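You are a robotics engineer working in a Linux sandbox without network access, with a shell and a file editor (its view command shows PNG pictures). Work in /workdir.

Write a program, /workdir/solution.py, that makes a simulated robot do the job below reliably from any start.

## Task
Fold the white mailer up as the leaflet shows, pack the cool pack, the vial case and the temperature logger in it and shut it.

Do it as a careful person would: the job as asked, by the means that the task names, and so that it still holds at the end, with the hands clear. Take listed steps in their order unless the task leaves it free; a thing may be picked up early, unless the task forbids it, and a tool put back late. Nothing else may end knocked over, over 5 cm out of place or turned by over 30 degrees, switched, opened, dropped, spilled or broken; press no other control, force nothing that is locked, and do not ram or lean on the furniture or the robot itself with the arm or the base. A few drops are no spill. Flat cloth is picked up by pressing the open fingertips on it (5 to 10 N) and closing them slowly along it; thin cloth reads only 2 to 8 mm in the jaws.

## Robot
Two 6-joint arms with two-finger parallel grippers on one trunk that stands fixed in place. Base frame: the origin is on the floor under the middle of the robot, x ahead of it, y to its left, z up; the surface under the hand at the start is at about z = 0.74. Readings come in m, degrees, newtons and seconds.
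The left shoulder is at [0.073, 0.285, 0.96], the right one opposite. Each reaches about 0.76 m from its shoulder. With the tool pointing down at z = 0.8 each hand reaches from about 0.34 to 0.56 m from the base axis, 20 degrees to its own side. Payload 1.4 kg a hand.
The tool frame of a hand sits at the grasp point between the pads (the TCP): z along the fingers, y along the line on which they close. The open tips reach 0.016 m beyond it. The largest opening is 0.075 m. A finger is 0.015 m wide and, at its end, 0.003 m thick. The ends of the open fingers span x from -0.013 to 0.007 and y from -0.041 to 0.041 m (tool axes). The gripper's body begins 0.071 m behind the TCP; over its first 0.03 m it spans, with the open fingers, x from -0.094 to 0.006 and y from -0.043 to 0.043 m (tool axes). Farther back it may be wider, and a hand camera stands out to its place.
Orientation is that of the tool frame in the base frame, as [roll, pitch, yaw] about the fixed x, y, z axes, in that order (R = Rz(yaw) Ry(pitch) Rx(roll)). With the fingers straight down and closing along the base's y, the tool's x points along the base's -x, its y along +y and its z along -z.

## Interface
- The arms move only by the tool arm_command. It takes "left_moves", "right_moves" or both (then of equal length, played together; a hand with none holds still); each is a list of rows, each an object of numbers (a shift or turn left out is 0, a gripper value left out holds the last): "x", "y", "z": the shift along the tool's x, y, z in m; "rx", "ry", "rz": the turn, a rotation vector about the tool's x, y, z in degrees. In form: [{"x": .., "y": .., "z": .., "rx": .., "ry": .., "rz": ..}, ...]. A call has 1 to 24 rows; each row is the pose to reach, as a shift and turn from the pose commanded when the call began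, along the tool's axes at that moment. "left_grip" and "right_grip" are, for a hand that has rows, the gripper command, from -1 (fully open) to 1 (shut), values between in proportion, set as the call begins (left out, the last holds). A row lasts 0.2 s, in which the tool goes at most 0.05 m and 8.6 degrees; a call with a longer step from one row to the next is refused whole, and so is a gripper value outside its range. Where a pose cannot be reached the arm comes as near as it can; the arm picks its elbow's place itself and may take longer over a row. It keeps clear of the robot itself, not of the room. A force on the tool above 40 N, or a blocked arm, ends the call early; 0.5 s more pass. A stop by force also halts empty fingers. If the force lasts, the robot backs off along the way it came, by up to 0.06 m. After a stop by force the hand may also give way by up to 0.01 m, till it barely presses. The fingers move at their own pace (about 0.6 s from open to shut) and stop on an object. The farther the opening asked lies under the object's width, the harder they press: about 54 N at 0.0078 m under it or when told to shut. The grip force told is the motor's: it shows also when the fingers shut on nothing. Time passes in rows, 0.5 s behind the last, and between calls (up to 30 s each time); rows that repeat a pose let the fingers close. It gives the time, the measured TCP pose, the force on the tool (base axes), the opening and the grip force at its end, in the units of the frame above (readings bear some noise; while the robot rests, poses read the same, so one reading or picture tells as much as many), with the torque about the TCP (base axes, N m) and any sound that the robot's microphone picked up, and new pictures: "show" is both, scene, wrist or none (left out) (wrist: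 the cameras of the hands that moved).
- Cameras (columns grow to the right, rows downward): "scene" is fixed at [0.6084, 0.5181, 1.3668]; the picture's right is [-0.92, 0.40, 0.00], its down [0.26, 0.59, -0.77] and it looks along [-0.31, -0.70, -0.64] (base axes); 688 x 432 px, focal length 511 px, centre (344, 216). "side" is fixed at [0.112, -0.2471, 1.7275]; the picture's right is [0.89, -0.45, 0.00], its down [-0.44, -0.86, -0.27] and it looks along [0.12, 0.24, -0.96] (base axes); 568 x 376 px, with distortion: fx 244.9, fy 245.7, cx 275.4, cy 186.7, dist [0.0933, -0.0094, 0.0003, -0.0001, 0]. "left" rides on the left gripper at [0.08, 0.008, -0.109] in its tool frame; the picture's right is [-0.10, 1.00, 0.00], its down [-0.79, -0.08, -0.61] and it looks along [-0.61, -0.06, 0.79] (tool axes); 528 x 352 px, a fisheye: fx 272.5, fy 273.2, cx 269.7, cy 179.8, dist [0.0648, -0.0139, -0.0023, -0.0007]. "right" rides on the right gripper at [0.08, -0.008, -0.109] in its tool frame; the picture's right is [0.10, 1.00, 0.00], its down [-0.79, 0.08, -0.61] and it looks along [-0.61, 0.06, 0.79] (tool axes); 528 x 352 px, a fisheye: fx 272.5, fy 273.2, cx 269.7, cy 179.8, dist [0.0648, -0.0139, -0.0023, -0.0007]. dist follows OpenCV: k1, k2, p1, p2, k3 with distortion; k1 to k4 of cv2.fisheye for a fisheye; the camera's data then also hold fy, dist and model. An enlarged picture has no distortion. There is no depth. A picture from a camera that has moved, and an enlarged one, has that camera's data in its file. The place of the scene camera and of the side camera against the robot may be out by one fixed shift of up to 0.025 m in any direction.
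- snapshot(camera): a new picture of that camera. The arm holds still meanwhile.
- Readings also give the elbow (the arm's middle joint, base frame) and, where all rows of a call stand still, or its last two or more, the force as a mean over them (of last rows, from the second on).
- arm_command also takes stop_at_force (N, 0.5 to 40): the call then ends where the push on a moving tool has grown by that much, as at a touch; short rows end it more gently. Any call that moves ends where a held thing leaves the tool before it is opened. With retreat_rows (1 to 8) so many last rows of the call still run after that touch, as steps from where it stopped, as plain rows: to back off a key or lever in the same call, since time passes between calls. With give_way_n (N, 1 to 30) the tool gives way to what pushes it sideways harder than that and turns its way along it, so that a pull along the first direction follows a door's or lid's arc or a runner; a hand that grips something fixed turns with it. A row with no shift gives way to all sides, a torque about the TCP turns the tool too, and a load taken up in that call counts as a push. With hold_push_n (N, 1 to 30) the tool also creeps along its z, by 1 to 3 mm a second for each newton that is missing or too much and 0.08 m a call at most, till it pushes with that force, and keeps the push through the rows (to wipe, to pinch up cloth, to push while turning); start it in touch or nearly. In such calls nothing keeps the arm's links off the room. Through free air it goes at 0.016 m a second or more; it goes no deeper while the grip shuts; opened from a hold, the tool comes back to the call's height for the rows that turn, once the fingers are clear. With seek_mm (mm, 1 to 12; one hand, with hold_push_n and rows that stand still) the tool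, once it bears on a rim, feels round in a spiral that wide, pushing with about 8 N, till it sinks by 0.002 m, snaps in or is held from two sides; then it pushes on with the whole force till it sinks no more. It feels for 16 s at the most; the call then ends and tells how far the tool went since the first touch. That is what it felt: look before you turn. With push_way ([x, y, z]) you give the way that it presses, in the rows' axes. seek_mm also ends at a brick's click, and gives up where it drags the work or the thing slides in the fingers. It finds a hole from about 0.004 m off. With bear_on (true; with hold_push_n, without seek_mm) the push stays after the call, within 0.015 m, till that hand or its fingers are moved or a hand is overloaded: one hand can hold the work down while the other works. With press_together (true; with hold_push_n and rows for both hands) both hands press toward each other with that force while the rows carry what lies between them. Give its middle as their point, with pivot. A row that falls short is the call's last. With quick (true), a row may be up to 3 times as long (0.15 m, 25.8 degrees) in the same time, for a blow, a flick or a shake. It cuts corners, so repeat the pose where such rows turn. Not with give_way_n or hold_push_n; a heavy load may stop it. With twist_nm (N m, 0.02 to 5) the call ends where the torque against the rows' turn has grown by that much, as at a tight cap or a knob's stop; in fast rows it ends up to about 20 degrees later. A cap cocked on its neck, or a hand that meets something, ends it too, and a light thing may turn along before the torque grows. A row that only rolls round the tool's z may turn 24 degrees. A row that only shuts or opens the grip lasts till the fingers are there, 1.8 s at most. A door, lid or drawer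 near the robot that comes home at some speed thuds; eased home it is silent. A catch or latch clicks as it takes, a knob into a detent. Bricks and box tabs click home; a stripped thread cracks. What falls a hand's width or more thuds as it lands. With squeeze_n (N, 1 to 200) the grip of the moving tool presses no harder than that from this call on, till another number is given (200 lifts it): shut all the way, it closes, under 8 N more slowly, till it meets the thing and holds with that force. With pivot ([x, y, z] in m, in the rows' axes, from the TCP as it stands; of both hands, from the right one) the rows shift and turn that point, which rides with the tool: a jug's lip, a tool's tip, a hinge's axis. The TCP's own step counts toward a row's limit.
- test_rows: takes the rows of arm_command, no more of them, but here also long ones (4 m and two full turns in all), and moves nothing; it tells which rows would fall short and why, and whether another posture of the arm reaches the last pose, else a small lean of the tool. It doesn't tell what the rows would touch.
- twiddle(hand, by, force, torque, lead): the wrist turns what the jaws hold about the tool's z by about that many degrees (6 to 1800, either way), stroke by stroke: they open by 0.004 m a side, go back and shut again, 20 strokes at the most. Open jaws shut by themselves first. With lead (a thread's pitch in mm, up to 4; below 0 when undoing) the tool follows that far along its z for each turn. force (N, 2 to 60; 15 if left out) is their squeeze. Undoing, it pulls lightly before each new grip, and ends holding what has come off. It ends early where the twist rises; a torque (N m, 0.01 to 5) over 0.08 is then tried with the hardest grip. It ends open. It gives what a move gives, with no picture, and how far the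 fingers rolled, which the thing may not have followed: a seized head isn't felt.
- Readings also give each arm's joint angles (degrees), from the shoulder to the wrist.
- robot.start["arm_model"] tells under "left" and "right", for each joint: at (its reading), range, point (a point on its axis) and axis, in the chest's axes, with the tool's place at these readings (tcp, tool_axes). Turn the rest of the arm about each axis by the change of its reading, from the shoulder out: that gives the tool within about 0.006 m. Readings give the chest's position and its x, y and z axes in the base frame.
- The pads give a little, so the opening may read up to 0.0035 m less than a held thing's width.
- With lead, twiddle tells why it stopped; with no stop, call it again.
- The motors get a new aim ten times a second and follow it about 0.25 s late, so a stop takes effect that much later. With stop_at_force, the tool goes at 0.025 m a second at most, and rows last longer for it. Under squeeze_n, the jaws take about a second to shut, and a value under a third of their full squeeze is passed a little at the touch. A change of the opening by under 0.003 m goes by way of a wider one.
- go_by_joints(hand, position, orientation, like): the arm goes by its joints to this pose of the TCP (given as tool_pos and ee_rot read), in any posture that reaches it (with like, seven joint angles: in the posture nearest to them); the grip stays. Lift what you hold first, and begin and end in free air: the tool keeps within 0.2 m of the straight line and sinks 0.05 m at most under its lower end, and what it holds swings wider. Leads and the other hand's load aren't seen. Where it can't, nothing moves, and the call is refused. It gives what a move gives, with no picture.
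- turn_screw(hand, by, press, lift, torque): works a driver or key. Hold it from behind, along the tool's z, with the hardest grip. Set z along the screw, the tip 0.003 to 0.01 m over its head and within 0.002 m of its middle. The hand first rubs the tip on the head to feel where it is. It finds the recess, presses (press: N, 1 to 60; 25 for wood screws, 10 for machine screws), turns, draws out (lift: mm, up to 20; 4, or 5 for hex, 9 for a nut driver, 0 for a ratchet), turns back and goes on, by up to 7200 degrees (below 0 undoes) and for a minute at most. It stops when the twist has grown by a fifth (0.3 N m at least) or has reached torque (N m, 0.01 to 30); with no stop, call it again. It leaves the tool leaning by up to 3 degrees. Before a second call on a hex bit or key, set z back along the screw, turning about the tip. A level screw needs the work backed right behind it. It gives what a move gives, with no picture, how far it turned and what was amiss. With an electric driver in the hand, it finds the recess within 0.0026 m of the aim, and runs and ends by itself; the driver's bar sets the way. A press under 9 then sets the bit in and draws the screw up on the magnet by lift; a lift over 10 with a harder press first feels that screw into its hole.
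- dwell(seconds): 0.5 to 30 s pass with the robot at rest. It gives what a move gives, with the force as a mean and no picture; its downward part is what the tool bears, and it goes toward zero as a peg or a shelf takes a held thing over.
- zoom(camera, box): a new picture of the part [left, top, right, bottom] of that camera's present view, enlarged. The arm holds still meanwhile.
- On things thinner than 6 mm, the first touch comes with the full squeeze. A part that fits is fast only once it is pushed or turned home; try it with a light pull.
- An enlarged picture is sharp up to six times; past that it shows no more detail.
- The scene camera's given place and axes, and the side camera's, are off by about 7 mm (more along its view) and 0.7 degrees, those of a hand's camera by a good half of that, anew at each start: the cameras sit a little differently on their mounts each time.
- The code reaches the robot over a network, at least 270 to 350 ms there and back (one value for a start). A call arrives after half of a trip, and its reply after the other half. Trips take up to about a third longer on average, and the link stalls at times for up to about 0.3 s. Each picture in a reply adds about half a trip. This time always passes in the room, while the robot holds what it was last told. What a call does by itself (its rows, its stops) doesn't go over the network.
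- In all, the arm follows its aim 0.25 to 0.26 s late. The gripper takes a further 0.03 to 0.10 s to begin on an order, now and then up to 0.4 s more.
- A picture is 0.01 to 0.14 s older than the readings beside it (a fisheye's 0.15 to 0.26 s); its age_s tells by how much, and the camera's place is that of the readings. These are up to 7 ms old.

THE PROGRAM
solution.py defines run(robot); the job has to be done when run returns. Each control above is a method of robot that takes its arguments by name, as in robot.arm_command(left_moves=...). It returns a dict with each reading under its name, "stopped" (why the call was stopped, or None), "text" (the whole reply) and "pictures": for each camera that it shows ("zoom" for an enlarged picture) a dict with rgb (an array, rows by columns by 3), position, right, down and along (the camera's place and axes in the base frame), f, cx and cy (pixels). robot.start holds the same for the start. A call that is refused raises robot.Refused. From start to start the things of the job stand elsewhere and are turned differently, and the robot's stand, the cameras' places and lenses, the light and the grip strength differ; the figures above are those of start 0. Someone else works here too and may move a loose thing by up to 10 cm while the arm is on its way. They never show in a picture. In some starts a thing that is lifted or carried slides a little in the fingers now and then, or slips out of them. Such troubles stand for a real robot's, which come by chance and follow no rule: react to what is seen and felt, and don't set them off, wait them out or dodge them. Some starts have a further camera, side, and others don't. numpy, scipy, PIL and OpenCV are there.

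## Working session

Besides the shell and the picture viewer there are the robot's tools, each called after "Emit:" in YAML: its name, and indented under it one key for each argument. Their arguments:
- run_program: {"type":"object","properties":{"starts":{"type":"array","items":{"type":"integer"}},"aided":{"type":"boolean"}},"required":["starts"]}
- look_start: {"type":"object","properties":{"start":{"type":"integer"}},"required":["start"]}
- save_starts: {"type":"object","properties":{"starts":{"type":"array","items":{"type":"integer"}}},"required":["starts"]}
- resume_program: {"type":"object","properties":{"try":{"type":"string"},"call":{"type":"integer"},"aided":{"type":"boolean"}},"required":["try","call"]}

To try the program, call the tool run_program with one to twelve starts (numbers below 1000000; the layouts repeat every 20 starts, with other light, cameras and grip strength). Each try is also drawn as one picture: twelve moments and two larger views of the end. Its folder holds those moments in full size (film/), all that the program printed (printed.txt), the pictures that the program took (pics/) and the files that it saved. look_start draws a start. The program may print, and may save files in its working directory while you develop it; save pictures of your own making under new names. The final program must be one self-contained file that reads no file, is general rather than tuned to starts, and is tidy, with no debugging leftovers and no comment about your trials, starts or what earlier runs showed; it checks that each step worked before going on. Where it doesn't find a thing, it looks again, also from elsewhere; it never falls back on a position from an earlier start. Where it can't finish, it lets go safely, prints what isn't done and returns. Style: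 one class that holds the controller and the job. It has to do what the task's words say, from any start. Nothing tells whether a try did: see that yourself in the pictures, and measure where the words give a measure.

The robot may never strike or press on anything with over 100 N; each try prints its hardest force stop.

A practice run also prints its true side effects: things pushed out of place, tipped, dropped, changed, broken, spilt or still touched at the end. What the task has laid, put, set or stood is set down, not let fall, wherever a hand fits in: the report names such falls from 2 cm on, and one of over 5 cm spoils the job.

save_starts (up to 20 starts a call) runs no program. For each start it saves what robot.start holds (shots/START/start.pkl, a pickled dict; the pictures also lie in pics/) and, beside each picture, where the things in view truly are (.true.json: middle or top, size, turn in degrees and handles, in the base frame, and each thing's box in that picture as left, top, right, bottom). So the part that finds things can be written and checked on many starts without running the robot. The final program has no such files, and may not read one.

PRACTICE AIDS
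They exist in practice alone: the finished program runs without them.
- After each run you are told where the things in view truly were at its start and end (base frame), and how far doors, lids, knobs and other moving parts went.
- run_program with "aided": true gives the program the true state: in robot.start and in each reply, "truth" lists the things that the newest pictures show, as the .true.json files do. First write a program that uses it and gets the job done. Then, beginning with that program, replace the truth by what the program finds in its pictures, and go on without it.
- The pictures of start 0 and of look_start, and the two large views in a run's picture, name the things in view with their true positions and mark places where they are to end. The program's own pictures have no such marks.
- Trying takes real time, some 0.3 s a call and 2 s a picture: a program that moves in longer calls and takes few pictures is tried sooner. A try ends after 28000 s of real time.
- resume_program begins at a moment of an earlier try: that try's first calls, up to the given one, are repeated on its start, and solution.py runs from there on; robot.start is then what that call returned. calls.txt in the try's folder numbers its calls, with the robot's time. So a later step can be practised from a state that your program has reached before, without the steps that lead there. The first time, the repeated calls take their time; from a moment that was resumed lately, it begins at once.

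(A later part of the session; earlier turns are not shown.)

Emit:
run_program:
  starts: [16]
  aided: true

```text
start 16: the program ran to its end; ended at 7 s after 11 calls; force stops 0; side effects: none; picture: runs/002_start16/film.png
truly, at the start (base frame, m): white mailer middle [0.269, 0.066, 0.741], turned -87.0 degrees; cool pack middle [0.326, 0.403, 0.748], turned 85.0 degrees; white mailer inside top [0.273, 0.066, 0.743], turned -87.0 degrees; vial case middle [0.41, -0.199, 0.749], turned -79.0 degrees; temperature logger middle [0.279, -0.329, 0.748], turned 82.0 degrees; white mailer left back ear middle [0.343, 0.181, 0.741], turned to 0.0 degrees (shut 90.0, open 0.0); white mailer left lid wing middle [0.424, 0.176, 0.741], turned to 0.0 degrees (shut 90.0, open 0.0); white mailer right inner wall middle [0.277, -0.122, 0.741], turned to -0.0 degrees (shut 90.0, open 0.0); white mailer left outer wall middle [0.263, 0.188, 0.741], turned to -0.0 degrees (shut 90.0, open 0.0); white mailer back wall middle [0.35, 0.069, 0.741], turned to -0.0 degrees (shut 90.0, open 0.0); white mailer right wall top middle [0.275, -0.09, 0.741], turned to -0.0 degrees (shut 90.0, open 0.0); white mailer left wall top middle [0.262, 0.221, 0.741], turned to -0.0 degrees (shut 90.0, open 0.0); white mailer right back ear middle [0.353, -0.043, 0.741], turned to 0.0 degrees (shut 90.0, open 0.0); white mailer lid middle [0.429, 0.073, 0.741], turned to -0.0 degrees (shut 90.0, open 0.0); white mailer right outer wall middle [0.274, -0.057, 0.741], turned to -0.0 degrees (shut 90.0, open 0.0); white mailer left inner wall middle [0.26, 0.253, 0.741], turned to -0.0 degrees (shut 90.0, open 0.0)
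truly, at the end (base frame, m): white mailer middle [0.269, 0.066, 0.741], turned -87.0 degrees; cool pack middle [0.326, 0.403, 0.748], turned 85.0 degrees; white mailer inside top [0.273, 0.066, 0.743], turned -87.0 degrees; vial case middle [0.41, -0.199, 0.749], turned -79.0 degrees; temperature logger middle [0.279, -0.329, 0.748], turned 82.0 degrees; white mailer left back ear middle [0.343, 0.181, 0.741], turned to 0.0 degrees (shut 90.0, open 0.0); white mailer left lid wing middle [0.424, 0.176, 0.741], turned to 0.0 degrees (shut 90.0, open 0.0); white mailer right inner wall middle [0.277, -0.122, 0.741], turned to -0.0 degrees (shut 90.0, open 0.0); white mailer left outer wall middle [0.263, 0.188, 0.741], turned to -0.0 degrees (shut 90.0, open 0.0); white mailer back wall middle [0.35, 0.069, 0.741], turned to -0.0 degrees (shut 90.0, open 0.0); white mailer right wall top middle [0.275, -0.09, 0.741], turned to -0.0 degrees (shut 90.0, open 0.0); white mailer left wall top middle [0.262, 0.221, 0.741], turned to -0.0 degrees (shut 90.0, open 0.0); white mailer right back ear middle [0.353, -0.043, 0.741], turned to 0.0 degrees (shut 90.0, open 0.0); white mailer lid middle [0.429, 0.073, 0.741], turned to -0.0 degrees (shut 90.0, open 0.0); white mailer right outer wall middle [0.274, -0.057, 0.741], turned to -0.0 degrees (shut 90.0, open 0.0); white mailer left inner wall middle [0.26, 0.253, 0.741], turned to -0.0 degrees (shut 90.0, open 0.0)
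truly, parts that move: white mailer left back ear turns from 90 (shut) to 0 (open) degrees: 0 at the start, 0 to 0 on the way, 0 at the end; white mailer left lid wing turns from 90 (shut) to 0 (open) degrees: 0 at the start, 0 to 0 on the way, 0 at the end; white mailer right inner wall turns from 90 (shut) to 0 (open) degrees: -0 at the start, -0 to -0 on the way, -0 at the end; white mailer left outer wall turns from 90 (shut) to 0 (open) degrees: -0 at the start, -0 to -0 on the way, -0 at the end; white mailer back wall turns from 90 (shut) to 0 (open) degrees: -0 at the start, -0 to -0 on the way, -0 at the end; white mailer right wall top turns from 90 (shut) to 0 (open) degrees: -0 at the start, -0 to -0 on the way, -0 at the end; white mailer left wall top turns from 90 (shut) to 0 (open) degrees: -0 at the start, -0 to -0 on the way, -0 at the end; white mailer right back ear turns from 90 (shut) to 0 (open) degrees: 0 at the start, 0 to 0 on the way, 0 at the end
0, 0.0]}, {'name': 'white mailer left lid wing', 'centre': [0.424, 0.176, 0.741], 'handles': [[0.434, 0.197, 0.741]], 'moves': 'turns', 'axis': [1.0, 0.04, 0.0], 'pivot': [0.423, 0.155, 0.741], 'now': 0.0, 'shut_open': [90.0, 0.0]}, {'name': 'white mailer right inner wall', 'centre': [0.277, -0.122, 0.741], 'handles': [[0.278, -0.143, 0.741]], 'moves': 'turns', 'axis': [-1.0, -0.04, 0.0], 'pivot': [0.276, -0.093, 0.741], 'now': -0.0, 'shut_open': [90.0, 0.0]}, {'name': 'white mailer left outer wall', 'centre': [0.263, 0.188, 0.741], 'moves': 'turns', 'axis': [1.0, 0.04, 0.0], 'pivot': [0.264, 0.159, 0.741], 'now': -0.0, 'shut_open': [90.0, 0.0]}, {'name': 'white mailer back wall', 'centre': [0.35, 0.069, 0.741], 'moves': 'turns', 'axis': [0.04, -1.0, 0.0], 'pivot': [0.32, 0.068, 0.741], 'now': -0.0,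 'shut_open': [90.0, 0.0]}, {'name': 'white mailer right wall top', 'centre': [0.275, -0.09, 0.741], 'moves': 'turns', 'axis': [-1.0, -0.04, 0.0], 'pivot': [0.275, -0.087, 0.741], 'now': -0.0, 'shut_open': [90.0, 0.0]}, {'name': 'white mailer left wall top', 'centre': [0.262, 0.221, 0.741], 'moves': 'turns', 'axis': [1.0, 0.04, 0.0], 'pivot': [0.262, 0.218, 0.741], 'now': -0.0, 'shut_open': [90.0, 0.0]}, {'name': 'white mailer right back ear', 'centre': [0.353, -0.043, 0.741], 'handles': [[0.35, -0.06, 0.741]], 'moves': 'turns', 'axis': [-1.0, -0.04, 0.0], 'pivot': [0.354, -0.021, 0.741], 'now': 0.0, 'shut_open': [90.0, 0.0]}, {'name': 'white mailer lid', 'centre': [0.429, 0.073, 0.741], 'moves': 'turns', 'axis': [0.04, -1.0, 0.0], 'pivot': [0.379, 0.07, 0.741], 'now': -0.0, 'shut_open': [90.0, 0.0]}, {'name': 'white mailer right outer wall', 'centre': [0.274, -0.057, 0.741], 'moves': 'turns', 'axis': [-1.0, -0.04, 0.0], 'pivot': [0.273, -0.028, 0.741], 'now': -0.0, 'shut_open': [90.0, 0.0]}, {'name': 'white mailer left inner wall', 'centre': [0.26, 0.253, 0.741], 'handles': [[0.259, 0.275, 0.741]], 'moves': 'turns', 'axis': [1.0, 0.04, 0.0], 'pivot': [0.261, 0.224, 0.741], 'now': -0.0, 'shut_open': [90.0, 0.0]}]
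['Refused', '__class__', '__delattr__', '__dict__', '__dir__', '__doc__', '__eq__', '__firstlineno__', '__format__', '__ge__', '__getattr__', '__getattribute__', '__getstate__', '__gt__', '__hash__', '__init__', '__init_subclass__', '__le__', '__lt__', '__module__', '__ne__', '__new__', '__reduce__', '__reduce_ex__', '__repr__', '__setattr__', '__sizeof__', '__static_attributes__', '__str__', '__subclasshook__', '__weakref__', '_answer', '_n', 'start']
```

```bash
cd /workdir; ls -R runs/002_start16; head -c 1500 runs/002_start16/printed.txt; cat runs/002_start16/calls.txt
```

```text
runs/002_start16:
blank.png
calls.txt
film
film.png
leaf.png
leaf0.png
leaf1.png
leaf2.png
leaf3.png
leaf4.png
leaf5.png
leaf6.png
leaf7.png
leaf8.png
pics
printed.txt
solution.py

runs/002_start16/film:
00_0s.png
01_0s.png
02_0s.png
03_5s.png
04_5s.png
05_5s.png
06_5s.png
07_5s.png
08_5s.png
09_7s.png
10_7s.png
11_7s.png

runs/002_start16/pics:
000_left.json
000_left.png
000_right.json
000_right.png
000_scene.json
000_scene.png
000_side.json
000_side.png
001_zoom.json
001_zoom.png
002_zoom.json
002_zoom.png
003_zoom.json
003_zoom.png
004_zoom.json
004_zoom.png
005_zoom.json
005_zoom.png
006_zoom.json
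006_zoom.png
007_zoom.json
007_zoom.png
008_zoom.json
008_zoom.png
009_zoom.json
009_zoom.png
011_zoom.json
011_zoom.png
012_zoom.json
012_zoom.png
leaf {'position': array([0.1192, 0.8076, 1.3372]), 'right': array([-0.9567, -0.291 ,  0.    ]), 'down': array([-0.1682,  0.5528, -0.8162]), 'along': array([ 0.2375, -0.7808, -0.5778]), 'f': 792.9, 'cx': 495.4, 'cy': 253.4, 'age_s': 0.11, 'rgb': (432, 688, 3)}
leaf0 {'position': array([0.1192, 0.8076, 1.3372]), 'right': array([-0.9567, -0.291 ,  0.    ]), 'down': array([-0.1682,  0.5528, -0.8162]), 'along': array([ 0.2375, -0.7808, -0.5778]), 'f': 2973.6, 'cx': 1857.6, 'cy': 437.4, 'age_s': 0.112, 'rgb': (432, 688, 3)}
leaf1 {'position': array([0.1192, 0.8076, 1.3372]), 'right': array([-0.9567, -0.291 ,  0.    ]), 'down': array([-0.1682,  0.5528, -0.8162]), 'along': array([ 0.2375, -0.7808, -0.5778]), 'f': 2973.6, 'cx': 1661.6, 'cy': 680.4, 'age_s': 0.126, 'rgb': (432, 688, 3)}
leaf2 {'position': array([0.1192, 0.8076, 1.3372]), 'right': array([-0.9567, -0.291 ,  0.    ]), 'down': array([-0.1682,  0.5528, -0.8162]), 'along': array([ 0.2375, -0.7808, -0.5778]), 'f': 2973.6, 'cx': 1391.6, 'cy': 842.4, 'age_s': 0.124, 'rgb': (432, 688, 3)}
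leaf3 {'position': array([0.1192, 0.8076, 1.3372]), 'right': array([-0.9567, -0.291 ,  0.    ]), 'down': array([-0.1682,  0.5528, -0.8162]), 'along': array([ 0.2375, -0.7808, -0.5778]), 'f': 2973.6, 'cx': 1780.4, 'cy': 140.4, 'age_s': 0.112, 'rgb': (432, 688, 3)}
leaf4 {'position': array([0.1192, 0.8076, 1.3372]), 'right': array([-0.9567, -0.291 ,  0.    ]), 'down': array([-0.1682,  0.5528, -0.8162]), 'along': array([ 0.2375, -0.7808, -0.5778])1 0.2 s zoom
2 0.8 s zoom
3 1.4 s zoom
4 1.9 s zoom
5 2.6 s zoom
6 3.1 s zoom
7 3.7 s zoom
8 4.4 s zoom
9 5.1 s zoom
10 5.7 s zoom
11 6.3 s zoom
```

```bash
cd /workdir/runs/002_start16; python3 -c "
import cv2,numpy as np
im=[cv2.imread(f'leaf{i}.png') for i in range(9)]
cv2.imwrite('../../v/leafA.png',np.vstack([np.hstack(im[:2]),np.hstack(im[2:4])]))
cv2.imwrite('../../v/leafB.png',np.vstack([np.hstack(im[4:6]),np.hstack(im[6:8])]))
"
```

```text
(no output)
```

View /workdir/v/leafA.png

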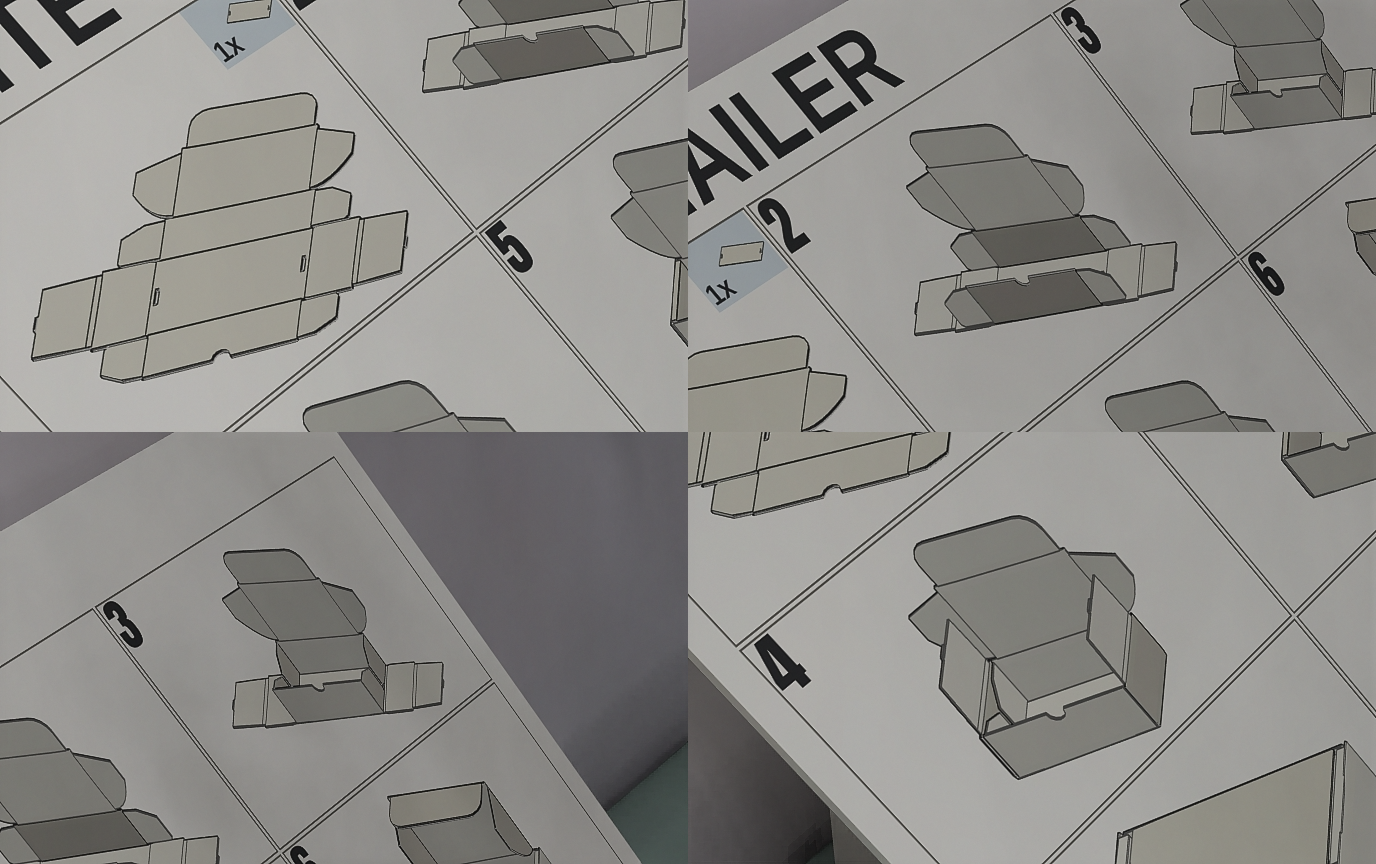

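View /workdir/v/leafB.png

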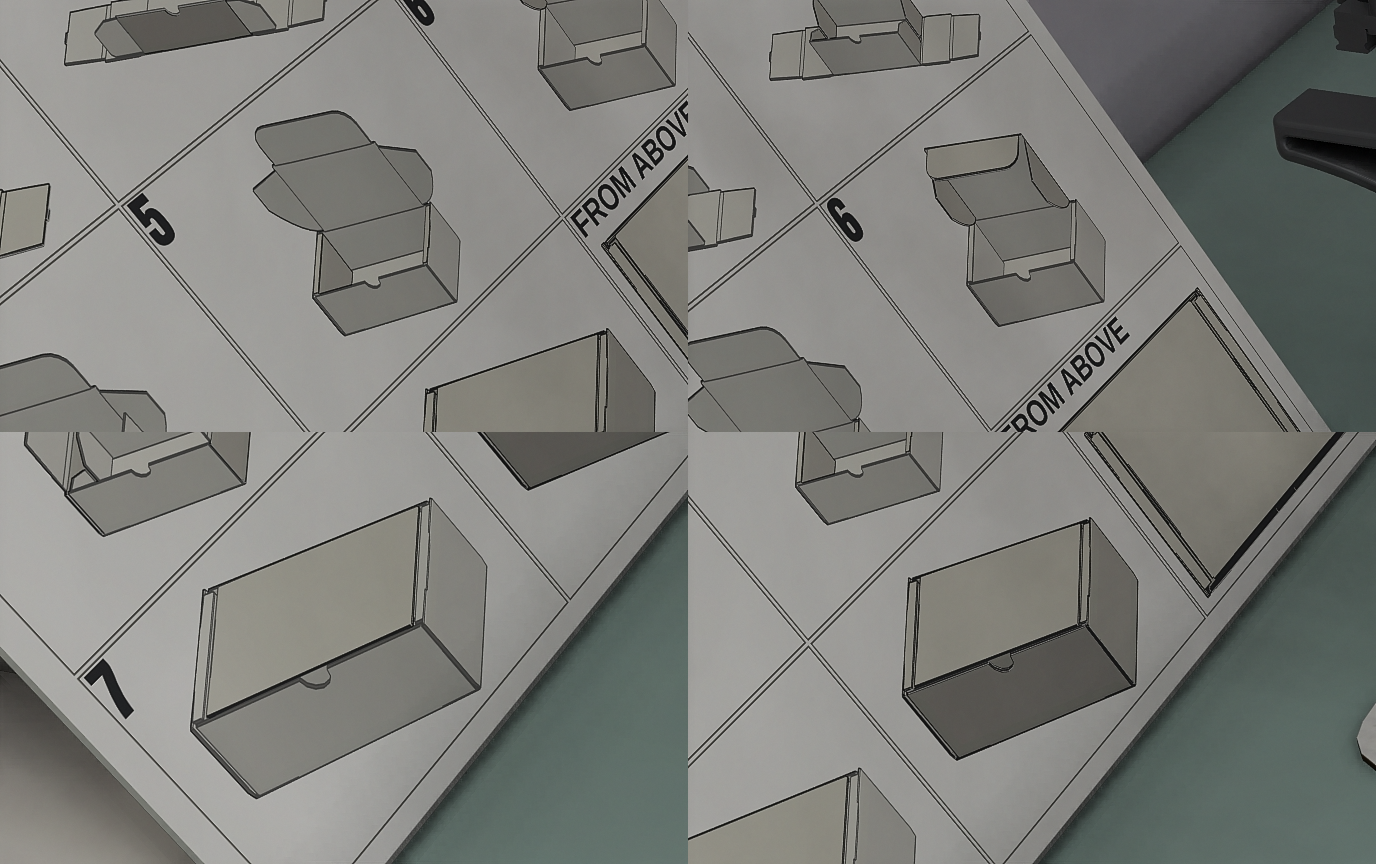

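View /workdir/runs/002_start16/film.png

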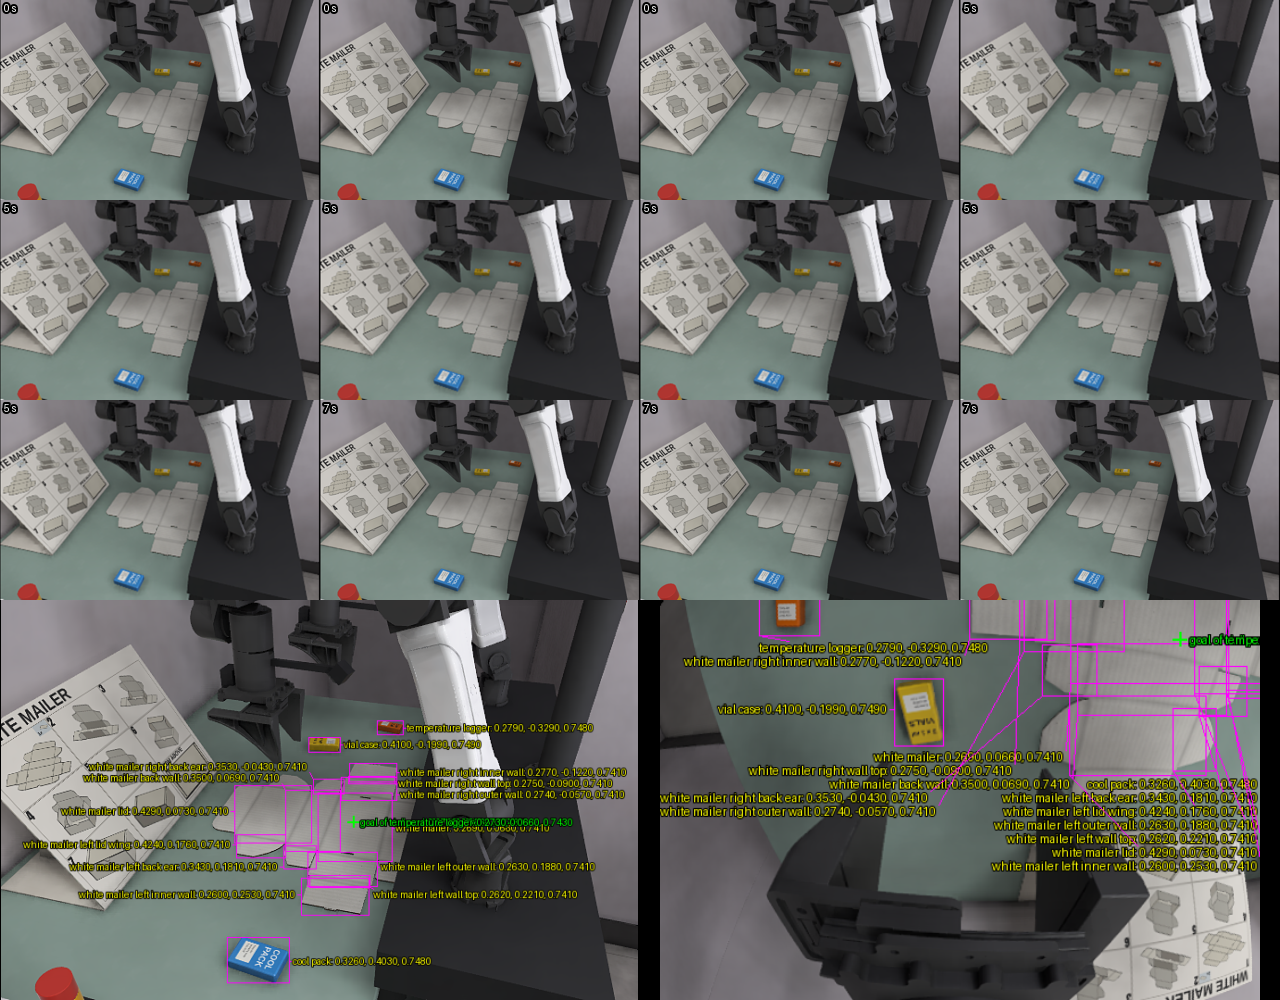

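```bash
cd /workdir; cat > geo.py <<'E'
import json,glob,cv2,numpy as np,collections
acc=collections.defaultdict(list)
poses={}
for i in range(20):
    T={}
    for f in glob.glob(f'shots/{i}/pics/*.true.json'):
        for t in json.load(open(f))['things']: T[t['name']]=t
    m=T['white mailer']; c=np.array(m['centre'])
    a=np.radians(m['yaw']+90)
    # refine yaw with inner walls
    try:
        d=np.array(T['white mailer left inner wall']['handles'][0])-np.array(T['white mailer right inner wall']['handles'][0])
        a=np.arctan2(d[1],d[0])-np.pi/2
    except KeyError: pass
    poses[i]=(c[0],c[1],a)
    R=np.array([[np.cos(a),np.sin(a),0],[-np.sin(a),np.cos(a),0],[0,0,1]])
    for n,t in T.items():
        if not n.startswith('white mailer '): continue
        for k in ('centre','pivot','top'):
            if k in t: acc[n[13:],k].append(R@(np.array(t[k])-c))
        if 'handles' in t: acc[n[13:],'handle'].append(R@(np.array(t['handles'][0])-c))
        if 'axis' in t: acc[n[13:],'axis'].append(R@np.array(t['axis'])/1000)
for k in sorted(acc): print(k,len(acc[k]),np.round(np.mean(acc[k],0)*1000,1),np.round(np.std(acc[k],0)*1000,1))
json.dump(poses,open('poses.json','w'))
for i,p in poses.items(): print(i,round(p[0],3),round(p[1],3),round(np.degrees(p[2]),1))
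E
python3 geo.py
```

```text
('back wall', 'axis') 16 [-0. -1.  0.] [0. 0. 0.]
('back wall', 'centre') 16 [81.1  0.1  0. ] [0.4 0.5 0. ]
('back wall', 'pivot') 16 [51.4 -0.2  0. ] [0.3 0.4 0. ]
('front wall', 'axis') 15 [-0.  1.  0.] [0. 0. 0.]
('front wall', 'centre') 15 [-80.7  -0.    0. ] [0.4 0.5 0. ]
('front wall', 'pivot') 15 [-51.5  -0.    0. ] [0.5 0.5 0. ]
('inside', 'top') 20 [4. 0. 2.] [0.3 0.4 0. ]
('left back ear', 'axis') 17 [ 1. -0.  0.] [0. 0. 0.]
('left back ear', 'centre') 17 [ 79.5 112.6   0. ] [0.5 0.5 0. ]
('left back ear', 'handle') 17 [ 75.7 129.4   0. ] [0.5 0.5 0. ]
('left back ear', 'pivot') 17 [81.6 90.   0. ] [0.5 0.4 0. ]
('left front ear', 'axis') 18 [ 1. -0.  0.] [0. 0. 0.]
('left front ear', 'centre') 18 [-79.6 112.5   0. ] [0.5 0.4 0. ]
('left front ear', 'handle') 18 [-75.8 129.4   0. ] [0.4 0.5 0. ]
('left front ear', 'pivot') 18 [-81.9  89.9   0. ] [0.4 0.5 0. ]
('left inner wall', 'axis') 18 [ 1. -0.  0.] [0. 0. 0.]
('left inner wall', 'centre') 18 [-1.000e-01  1.878e+02  0.000e+00] [0.5 0.3 0. ]
('left inner wall', 'handle') 18 [-2.000e-01  2.093e+02  0.000e+00] [0.5 0.4 0. ]
('left inner wall', 'pivot') 18 [ -0.2 159.    0. ] [0.5 0.4 0. ]
('left lid wing', 'axis') 8 [ 1. -0.  0.] [0. 0. 0.]
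('left lid wing', 'centre') 8 [160.4 103.6   0. ] [0.6 0.7 0. ]
('left lid wing', 'handle') 8 [170.5 124.2   0. ] [0.6 0.6 0. ]
('left lid wing', 'pivot') 8 [158.5  82.3   0. ] [0.6 0.5 0. ]
('left outer wall', 'axis') 19 [ 1. -0.  0.] [0. 0. 0.]
('left outer wall', 'centre') 19 [ -0.2 123.    0. ] [0.5 0.4 0. ]
('left outer wall', 'pivot') 19 [-0.  93.4  0. ] [0.5 0.3 0. ]
('left wall top', 'axis') 19 [ 1. -0.  0.] [0. 0. 0.]
('left wall top', 'centre') 19 [-1.000e-01  1.559e+02  0.000e+00] [0.5 0.4 0. ]
('left wall top', 'pivot') 19 [-1.000e-01  1.523e+02  0.000e+00] [0.4 0.4 0. ]
('lid', 'axis') 7 [-0. -1.  0.] [0. 0. 0.]
('lid', 'centre') 7 [160.3   0.3   0. ] [0.3 0.3 0. ]
('lid', 'pivot') 7 [1.104e+02 1.000e-01 0.000e+00] [0.4 0.7 0. ]
('right back ear', 'axis') 12 [-1.  0.  0.] [0. 0. 0.]
('right back ear', 'centre') 12 [  79.6 -112.6    0. ] [0.7 0.3 0. ]
('right back ear', 'handle') 12 [  75.8 -129.4    0. ] [0.5 0.4 0. ]
('right back ear', 'pivot') 12 [ 81.7 -90.    0. ] [0.4 0.5 0. ]
('right front ear', 'axis') 13 [-1. -0.  0.] [0. 0. 0.]
('right front ear', 'centre') 13 [ -79.5 -112.5    0. ] [0.5 0.6 0. ]
('right front ear', 'handle') 13 [ -75.5 -129.5    0. ] [0.4 0.4 0. ]
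('right front ear', 'pivot') 13 [-81.7 -90.    0. ] [0.4 0.4 0. ]
('right inner wall', 'axis') 16 [-1. -0.  0.] [0. 0. 0.]
('right inner wall', 'centre') 16 [ 1.00e-01 -1.88e+02  0.00e+00] [0.6 0.4 0. ]
('right inner wall', 'handle') 16 [-1.000e-01 -2.093e+02  0.000e+00] [0.4 0.4 0. ]
('right inner wall', 'pivot') 16 [ 1.000e-01 -1.591e+02  0.000e+00] [0.4 0.3 0. ]
('right lid wing', 'axis') 3 [-1.  0.  0.] [0. 0. 0.]
('right lid wing', 'centre') 3 [ 160.7 -103.7    0. ] [0.7 0.2 0. ]
('right lid wing', 'handle') 3 [ 170.6 -123.7    0. ] [0.2 0.2 0. ]
('right lid wing', 'pivot') 3 [158.9 -82.2   0. ] [0.7 0.4 0. ]
('right outer wall', 'axis') 17 [-1. -0.  0.] [0. 0. 0.]
('right outer wall', 'centre') 17 [ 1.000e-01 -1.229e+02  0.000e+00] [0.4 0.4 0. ]
('right outer wall', 'pivot') 17 [  0.  -93.4   0. ] [0.4 0.5 0. ]
('right wall top', 'axis') 15 [-1. -0.  0.] [0. 0. 0.]
('right wall top', 'centre') 15 [  -0.  -155.9    0. ] [0.5 0.4 0. ]
('right wall top', 'pivot') 15 [ 1.000e-01 -1.525e+02  0.000e+00] [0.5 0.4 0. ]
('tuck flap', 'axis') 2 [-0. -1.  0.] [0. 0. 0.]
('tuck flap', 'centre') 2 [235.9   1.1   0. ] [0.3 1.  0. ]
('tuck flap', 'handle') 2 [253.7   0.4   0. ] [0.1 0.8 0. ]
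('tuck flap', 'pivot') 2 [209.8   0.8   0. ] [0.  0.6 0. ]
0 0.287 -0.175 33.2
1 0.376 -0.155 3.3
2 0.269 -0.108 25.0
3 0.283 -0.104 8.9
4 0.292 0.051 12.0
5 0.264 0.006 4.1
6 0.377 0.053 -15.0
7 0.306 -0.063 -12.6
8 0.47 -0.135 6.3
9 0.355 0.002 -4.2
10 0.374 -0.055 8.0
11 0.38 -0.052 25.0
12 0.38 -0.086 10.0
13 0.328 0.032 10.0
14 0.247 -0.056 1.2
15 0.471 0.053 27.0
16 0.269 0.066 2.6
17 0.369 -0.084 -14.4
18 0.432 -0.085 23.4
19 0.434 -0.129 12.5
```

View /workdir/runs/002_start16/blank.png

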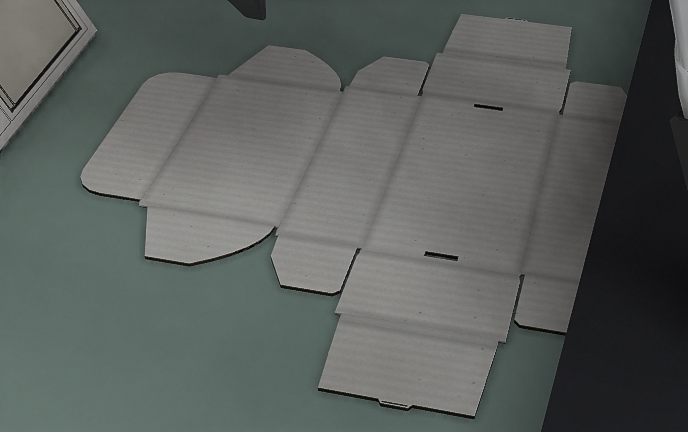

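```bash
cd /workdir; cat > cam.py <<'E'
import numpy as np, cv2
def project(p,X):
    X=np.asarray(X,float)
    R=np.array([p['right'],p['down'],p['along']],float)
    Y=(X-np.asarray(p['position']))@R.T
    x=Y[...,0]/Y[...,2]; y=Y[...,1]/Y[...,2]
    m=p.get('model')
    if m=='fisheye':
        r=np.hypot(Y[...,0],Y[...,1])+1e-12; th=np.arctan2(r,Y[...,2]); k=p['dist']
        td=th*(1+k[0]*th**2+k[1]*th**4+k[2]*th**6+k[3]*th**8)
        x=Y[...,0]/r*td; y=Y[...,1]/r*td
    elif m=='radial':
        k1,k2,p1,p2,k3=p['dist']; r2=x*x+y*y; s=1+k1*r2+k2*r2**2+k3*r2**3
        x,y=x*s+2*p1*x*y+p2*(r2+2*x*x), y*s+p1*(r2+2*y*y)+2*p2*x*y
    return np.stack([p['f']*x+p['cx'],p.get('fy',p['f'])*y+p['cy']],-1)
E
cat > solution.py <<'E'
import numpy as np, cv2, pickle
def run(robot):
    out={}
    def z(cam,box,name):
        r=robot.zoom(camera=cam,box=box)
        p=r['pictures']['zoom']
        out[name]=p
        cv2.imwrite(name+'.png',p['rgb'][:,:,::-1])
    z('scene',[240,155,470,345],'blank')
    k=0
    for x in (245,350):
        for y in (160,220,280):
            z('scene',[x,y,x+112,y+70],'b%d'%k);k+=1
    z('scene',[240,0,420,160],'grip')
    z('left',[60,100,500,352],'lf')
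    pickle.dump(out,open('out.pkl','wb'))
E
```

```text
(no output)
```

Emit:
run_program:
  starts: [13]
  aided: true

```text
start 13: the program ran to its end; ended at 6 s after 9 calls; force stops 0; side effects: none; picture: runs/003_start13/film.png
truly, at the start (base frame, m): white mailer middle [0.328, 0.032, 0.741], turned -80.0 degrees; cool pack middle [0.462, 0.309, 0.748], turned -161.0 degrees; white mailer inside top [0.332, 0.033, 0.743], turned -80.0 degrees; vial case middle [0.34, -0.275, 0.749], turned -103.0 degrees; temperature logger middle [0.513, -0.237, 0.748], turned 60.0 degrees; white mailer left outer wall middle [0.307, 0.154, 0.741], turned to -0.0 degrees (shut 90.0, open 0.0); white mailer left wall top middle [0.302, 0.186, 0.741], turned to -0.0 degrees (shut 90.0, open 0.0); white mailer left back ear middle [0.387, 0.157, 0.741], turned to 0.0 degrees (shut 90.0, open 0.0); white mailer left front ear middle [0.231, 0.13, 0.741], turned to -0.0 degrees (shut 90.0, open 0.0); white mailer left inner wall middle [0.296, 0.217, 0.741], turned to -0.0 degrees (shut 90.0, open 0.0); white mailer back wall middle [0.408, 0.046, 0.741], turned to -0.0 degrees (shut 90.0, open 0.0); white mailer front wall middle [0.249, 0.019, 0.741], turned to 0.0 degrees (shut 90.0, open 0.0); white mailer left lid wing middle [0.469, 0.162, 0.741], turned to 0.0 degrees (shut 90.0, open 0.0); white mailer lid middle [0.486, 0.06, 0.741], turned to -0.0 degrees (shut 90.0, open 0.0); white mailer right outer wall middle [0.349, -0.089, 0.741], turned to -0.0 degrees (shut 90.0, open 0.0); white mailer right back ear middle [0.426, -0.065, 0.741], turned to 0.0 degrees (shut 90.0, open 0.0)
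truly, at the end (base frame, m): white mailer middle [0.328, 0.032, 0.741], turned -80.0 degrees; cool pack middle [0.462, 0.309, 0.748], turned -161.0 degrees; white mailer inside top [0.332, 0.033, 0.743], turned -80.0 degrees; vial case middle [0.34, -0.275, 0.749], turned -103.0 degrees; temperature logger middle [0.513, -0.237, 0.748], turned 60.0 degrees; white mailer left outer wall middle [0.307, 0.154, 0.741], turned to -0.0 degrees (shut 90.0, open 0.0); white mailer left wall top middle [0.302, 0.186, 0.741], turned to -0.0 degrees (shut 90.0, open 0.0); white mailer left back ear middle [0.387, 0.157, 0.741], turned to 0.0 degrees (shut 90.0, open 0.0); white mailer left front ear middle [0.231, 0.13, 0.741], turned to -0.0 degrees (shut 90.0, open 0.0); white mailer left inner wall middle [0.296, 0.217, 0.741], turned to -0.0 degrees (shut 90.0, open 0.0); white mailer back wall middle [0.408, 0.046, 0.741], turned to -0.0 degrees (shut 90.0, open 0.0); white mailer front wall middle [0.249, 0.019, 0.741], turned to 0.0 degrees (shut 90.0, open 0.0); white mailer left lid wing middle [0.469, 0.162, 0.741], turned to 0.0 degrees (shut 90.0, open 0.0); white mailer lid middle [0.486, 0.06, 0.741], turned to -0.0 degrees (shut 90.0, open 0.0); white mailer right outer wall middle [0.349, -0.089, 0.741], turned to -0.0 degrees (shut 90.0, open 0.0); white mailer right back ear middle [0.426, -0.065, 0.741], turned to 0.0 degrees (shut 90.0, open 0.0)
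truly, parts that move: white mailer left outer wall turns from 90 (shut) to 0 (open) degrees: -0 at the start, -0 to -0 on the way, -0 at the end; white mailer left wall top turns from 90 (shut) to 0 (open) degrees: -0 at the start, -0 to -0 on the way, -0 at the end; white mailer left back ear turns from 90 (shut) to 0 (open) degrees: 0 at the start, 0 to 0 on the way, 0 at the end; white mailer left front ear turns from 90 (shut) to 0 (open) degrees: -0 at the start, -0 to -0 on the way, -0 at the end; white mailer left inner wall turns from 90 (shut) to 0 (open) degrees: -0 at the start, -0 to -0 on the way, -0 at the end; white mailer back wall turns from 90 (shut) to 0 (open) degrees: -0 at the start, -0 to -0 on the way, -0 at the end; white mailer front wall turns from 90 (shut) to 0 (open) degrees: 0 at the start, 0 to 0 on the way, 0 at the end; white mailer left lid wing turns from 90 (shut) to 0 (open) degrees: 0 at the start, 0 to 0 on the way, 0 at the end
```

```bash
cd /workdir; cat > rect.py <<'E'
import pickle,json,numpy as np,cv2
from cam import *
out=pickle.load(open('runs/003_start13/out.pkl','rb'))
x,y,a=json.load(open('poses.json'))['13']
S=3
us=np.arange(-130*S,280*S)/S; vs=np.arange(-230*S,230*S)/S
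U,V=np.meshgrid(us[::-1],vs[::-1],indexing='ij')
X=np.stack([x+(U*np.cos(a)-V*np.sin(a))/1000,y+(U*np.sin(a)+V*np.cos(a))/1000,0*U+0.743],-1)
img=np.zeros(U.shape+(3,),np.uint8)
for n in ['blank']+['b%d'%i for i in range(6)]:
    p=out[n]; q=project(p,X).astype(np.float32)
    w=cv2.remap(p['rgb'],q[...,0],q[...,1],cv2.INTER_CUBIC)
    ok=(q[...,0]>2)&(q[...,0]<685)&(q[...,1]>2)&(q[...,1]<429)
    img[ok]=w[ok]
cv2.imwrite('v/rect.png',img[:,:,::-1])
E
python3 rect.py
```

```text
(no output)
```

View /workdir/v/rect.png

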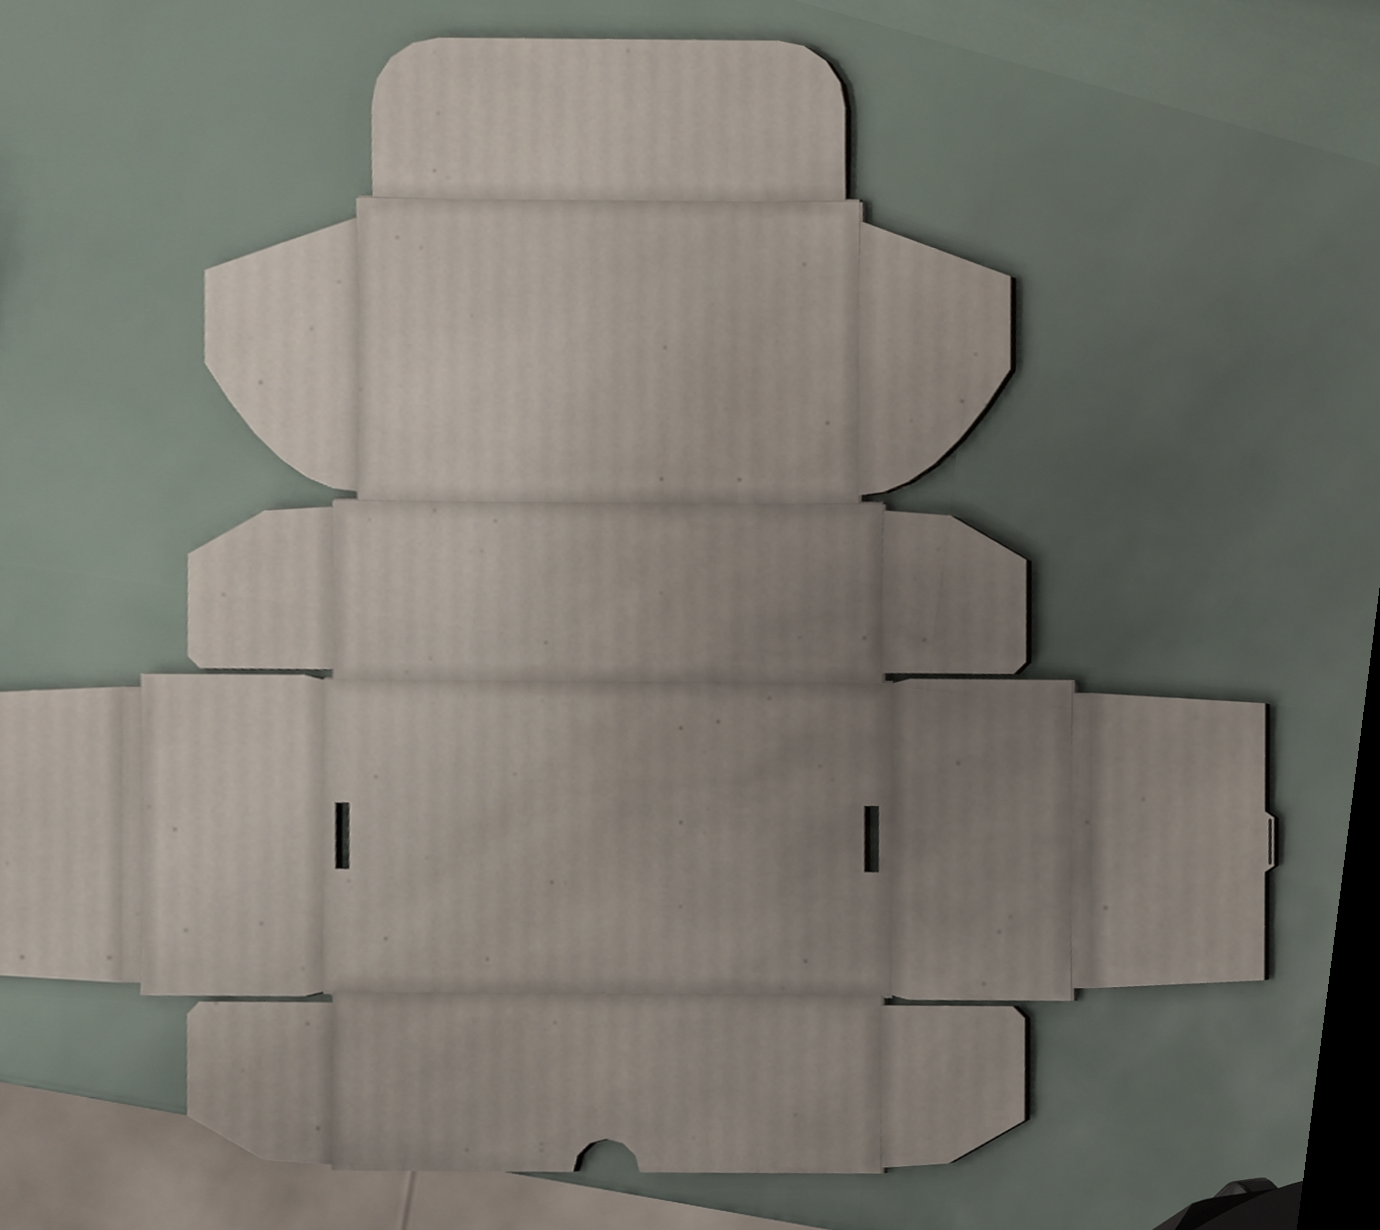

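View /workdir/runs/003_start13/grip.png

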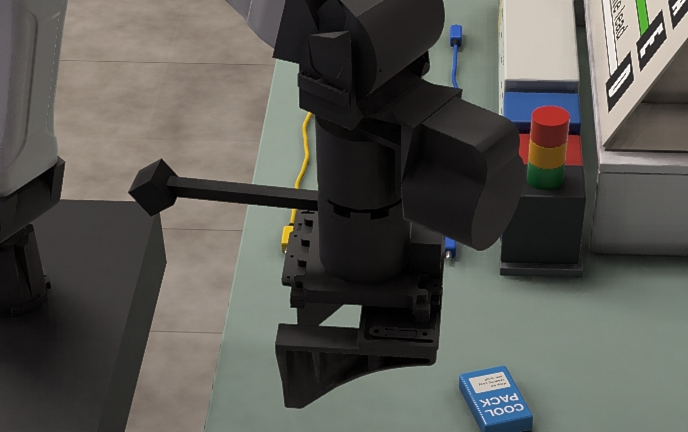

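View /workdir/runs/003_start13/lf.png

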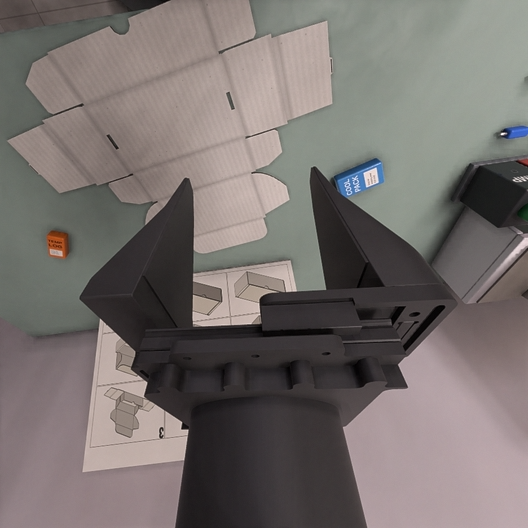

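```bash
cd /workdir
cat > top.py <<'E'
import pickle,json,numpy as np,cv2
from cam import *
P=json.load(open('poses.json'))
tiles=[]
for i in range(20):
    d=pickle.load(open(f'shots/{i}/start.pkl','rb'))
    p=d['pictures']['scene']
    S=0.0035
    xs=np.arange(0.95,0.05,-S); ys=np.arange(0.6,-0.6,-S)
    X,Y=np.meshgrid(xs,ys,indexing='ij')
    q=project(p,np.stack([X,Y,0*X+0.74],-1)).astype(np.float32)
    w=cv2.remap(p['rgb'],q[...,0],q[...,1],cv2.INTER_LINEAR)[:,:,::-1].copy()
    for x in np.arange(0.1,0.95,0.1): cv2.line(w,(0,int((0.95-x)/S)),(8,int((0.95-x)/S)),(0,255,255),1)
    for s in (0.3,-0.3): cv2.circle(w,(int((0.6-s)/S),int((0.95-0.06)/S)),4,(0,0,255),-1)
    cv2.putText(w,str(i),(12,20),0,0.7,(0,255,255),2)
    tiles.append(w)
    print(i,list(d['pictures']),d['left_tool_pos'],d['right_tool_pos'],d['chest position'],p['position'],p['f'],p.get('model'),p['rgb'].shape,d['pictures']['left']['f'])
cv2.imwrite('v/top.png',np.vstack([np.hstack(tiles[k:k+4]) for k in range(0,20,4)]))
E
python3 top.py
```

```text
0 ['scene', 'right', 'left', 'side'] [0.2739, -0.0082, 0.9524] [0.323, -0.4134, 0.9752] [0.0001, -0.0001, 0.96] [0.6084 0.5181 1.3668] 511.4 None (432, 688, 3) 272.5
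1 ['scene', 'right', 'left', 'side'] [0.2735, -0.0134, 0.9526] [0.2694, -0.2881, 0.9889] [-0.0002, -0.0001, 0.9601] [ 0.2599 -0.8118  1.3165] 573.4 None (432, 688, 3) 272.5
2 ['scene', 'right', 'left', 'side'] [0.2744, 0.0005, 0.9539] [0.3104, -0.3691, 1.0155] [0.0002, 0.0, 0.9598] [ 0.5937 -0.563   1.5942] 568.1 None (432, 688, 3) 272.5
3 ['scene', 'right', 'left', 'side'] [0.2691, 0.0452, 0.952] [0.2983, -0.2578, 0.9893] [0.0001, -0.0001, 0.9602] [0.5533 0.5077 1.4411] 457.4 None (432, 688, 3) 272.5
4 ['scene', 'right', 'left', 'side'] [0.3606, 0.1588, 0.9512] [0.3324, -0.5176, 0.9515] [0.0, 0.0, 0.9602] [0.2248 0.6703 1.3661] 576.7 None (432, 688, 3) 272.5
5 ['scene', 'right', 'left', 'side'] [0.2607, 0.0784, 1.0127] [0.3673, -0.2134, 0.9511] [-0.0, -0.0, 0.96] [0.5873 0.5082 1.5687] 399.2 None (432, 688, 3) 272.5
6 ['scene', 'right', 'left', 'side'] [0.2939, 0.1584, 1.0201] [0.3186, -0.1008, 0.9515] [0.0001, 0.0001, 0.9601] [-0.0253  1.0074  1.5287] 593.5 None (432, 688, 3) 272.5
7 ['scene', 'right', 'left', 'side'] [0.2691, 0.0432, 0.9524] [0.2989, -0.2558, 1.0164] [0.0001, 0.0001, 0.96] [0.1054 0.579  1.3046] 593.5 None (432, 688, 3) 272.5
8 ['scene', 'right', 'left', 'side'] [0.2728, 0.0224, 0.9521] [0.3745, -0.2919, 0.9512] [0.0, 0.0, 0.96] [0.3318 0.465  1.4468] 484.1 None (432, 688, 3) 272.5
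9 ['scene', 'right', 'left', 'side'] [0.3094, 0.1231, 0.9511] [0.2978, -0.1507, 0.9797] [0.0002, -0.0, 0.96] [ 0.0411 -0.6612  1.3449] 544.1 None (432, 688, 3) 272.5
10 ['scene', 'right', 'left', 'side'] [0.3166, 0.1042, 0.9519] [0.2382, -0.4889, 0.9811] [0.0001, 0.0, 0.96] [ 0.2614 -0.5812  1.6403] 456.9 None (432, 688, 3) 272.5
11 ['scene', 'right', 'left', 'side'] [0.2688, 0.0473, 0.9519] [0.3193, -0.2313, 0.9516] [-0.0, -0.0002, 0.96] [0.0772 0.6504 1.364 ] 579.0 None (432, 688, 3) 272.5
12 ['scene', 'right', 'left', 'side'] [0.301, 0.3951, 0.9504] [0.3118, -0.2413, 0.9733] [0.0001, 0.0001, 0.96] [0.4962 0.5924 1.5533] 466.4 None (432, 688, 3) 272.5
13 ['scene', 'right', 'left', 'side'] [0.3148, 0.1155, 0.9516] [0.2549, -0.4727, 0.9894] [-0.0001, 0.0001, 0.9602] [ 0.4059 -0.6277  1.5785] 533.6 None (432, 688, 3) 272.5
14 ['scene', 'right', 'left', 'side'] [0.2733, 0.0216, 0.9777] [0.3231, -0.2269, 0.9518] [0.0, 0.0, 0.9601] [0.5502 0.6616 1.4431] 548.2 None (432, 688, 3) 272.5
15 ['scene', 'right', 'left', 'side'] [0.3136, 0.1123, 0.9957] [0.318, -0.5392, 0.9514] [0.0001, 0.0, 0.9601] [0.1873 0.9077 1.698 ] 593.5 None (432, 688, 3) 272.5
16 ['scene', 'right', 'left', 'side'] [0.3592, 0.1651, 0.9515] [0.3587, -0.1602, 0.9513] [0.0001, -0.0001, 0.96] [0.1192 0.8076 1.3372] 550.7 None (432, 688, 3) 272.5
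17 ['scene', 'right', 'left', 'side'] [0.268, 0.047, 0.9518] [0.3378, -0.2777, 1.01] [-0.0002, -0.0001, 0.9599] [ 0.1893 -0.7897  1.3493] 473.1 None (432, 688, 3) 272.5
18 ['scene', 'right', 'left', 'side'] [0.2723, 0.0252, 0.9521] [0.3061, -0.2506, 0.9517] [0.0, 0.0, 0.9601] [0.2589 0.5272 1.4906] 593.5 None (432, 688, 3) 272.5
19 ['scene', 'right', 'left', 'side'] [0.2696, 0.0422, 0.9859] [0.3127, -0.2889, 0.9516] [0.0001, -0.0, 0.96] [0.2045 0.5223 1.4066] 573.6 None (432, 688, 3) 272.5
```

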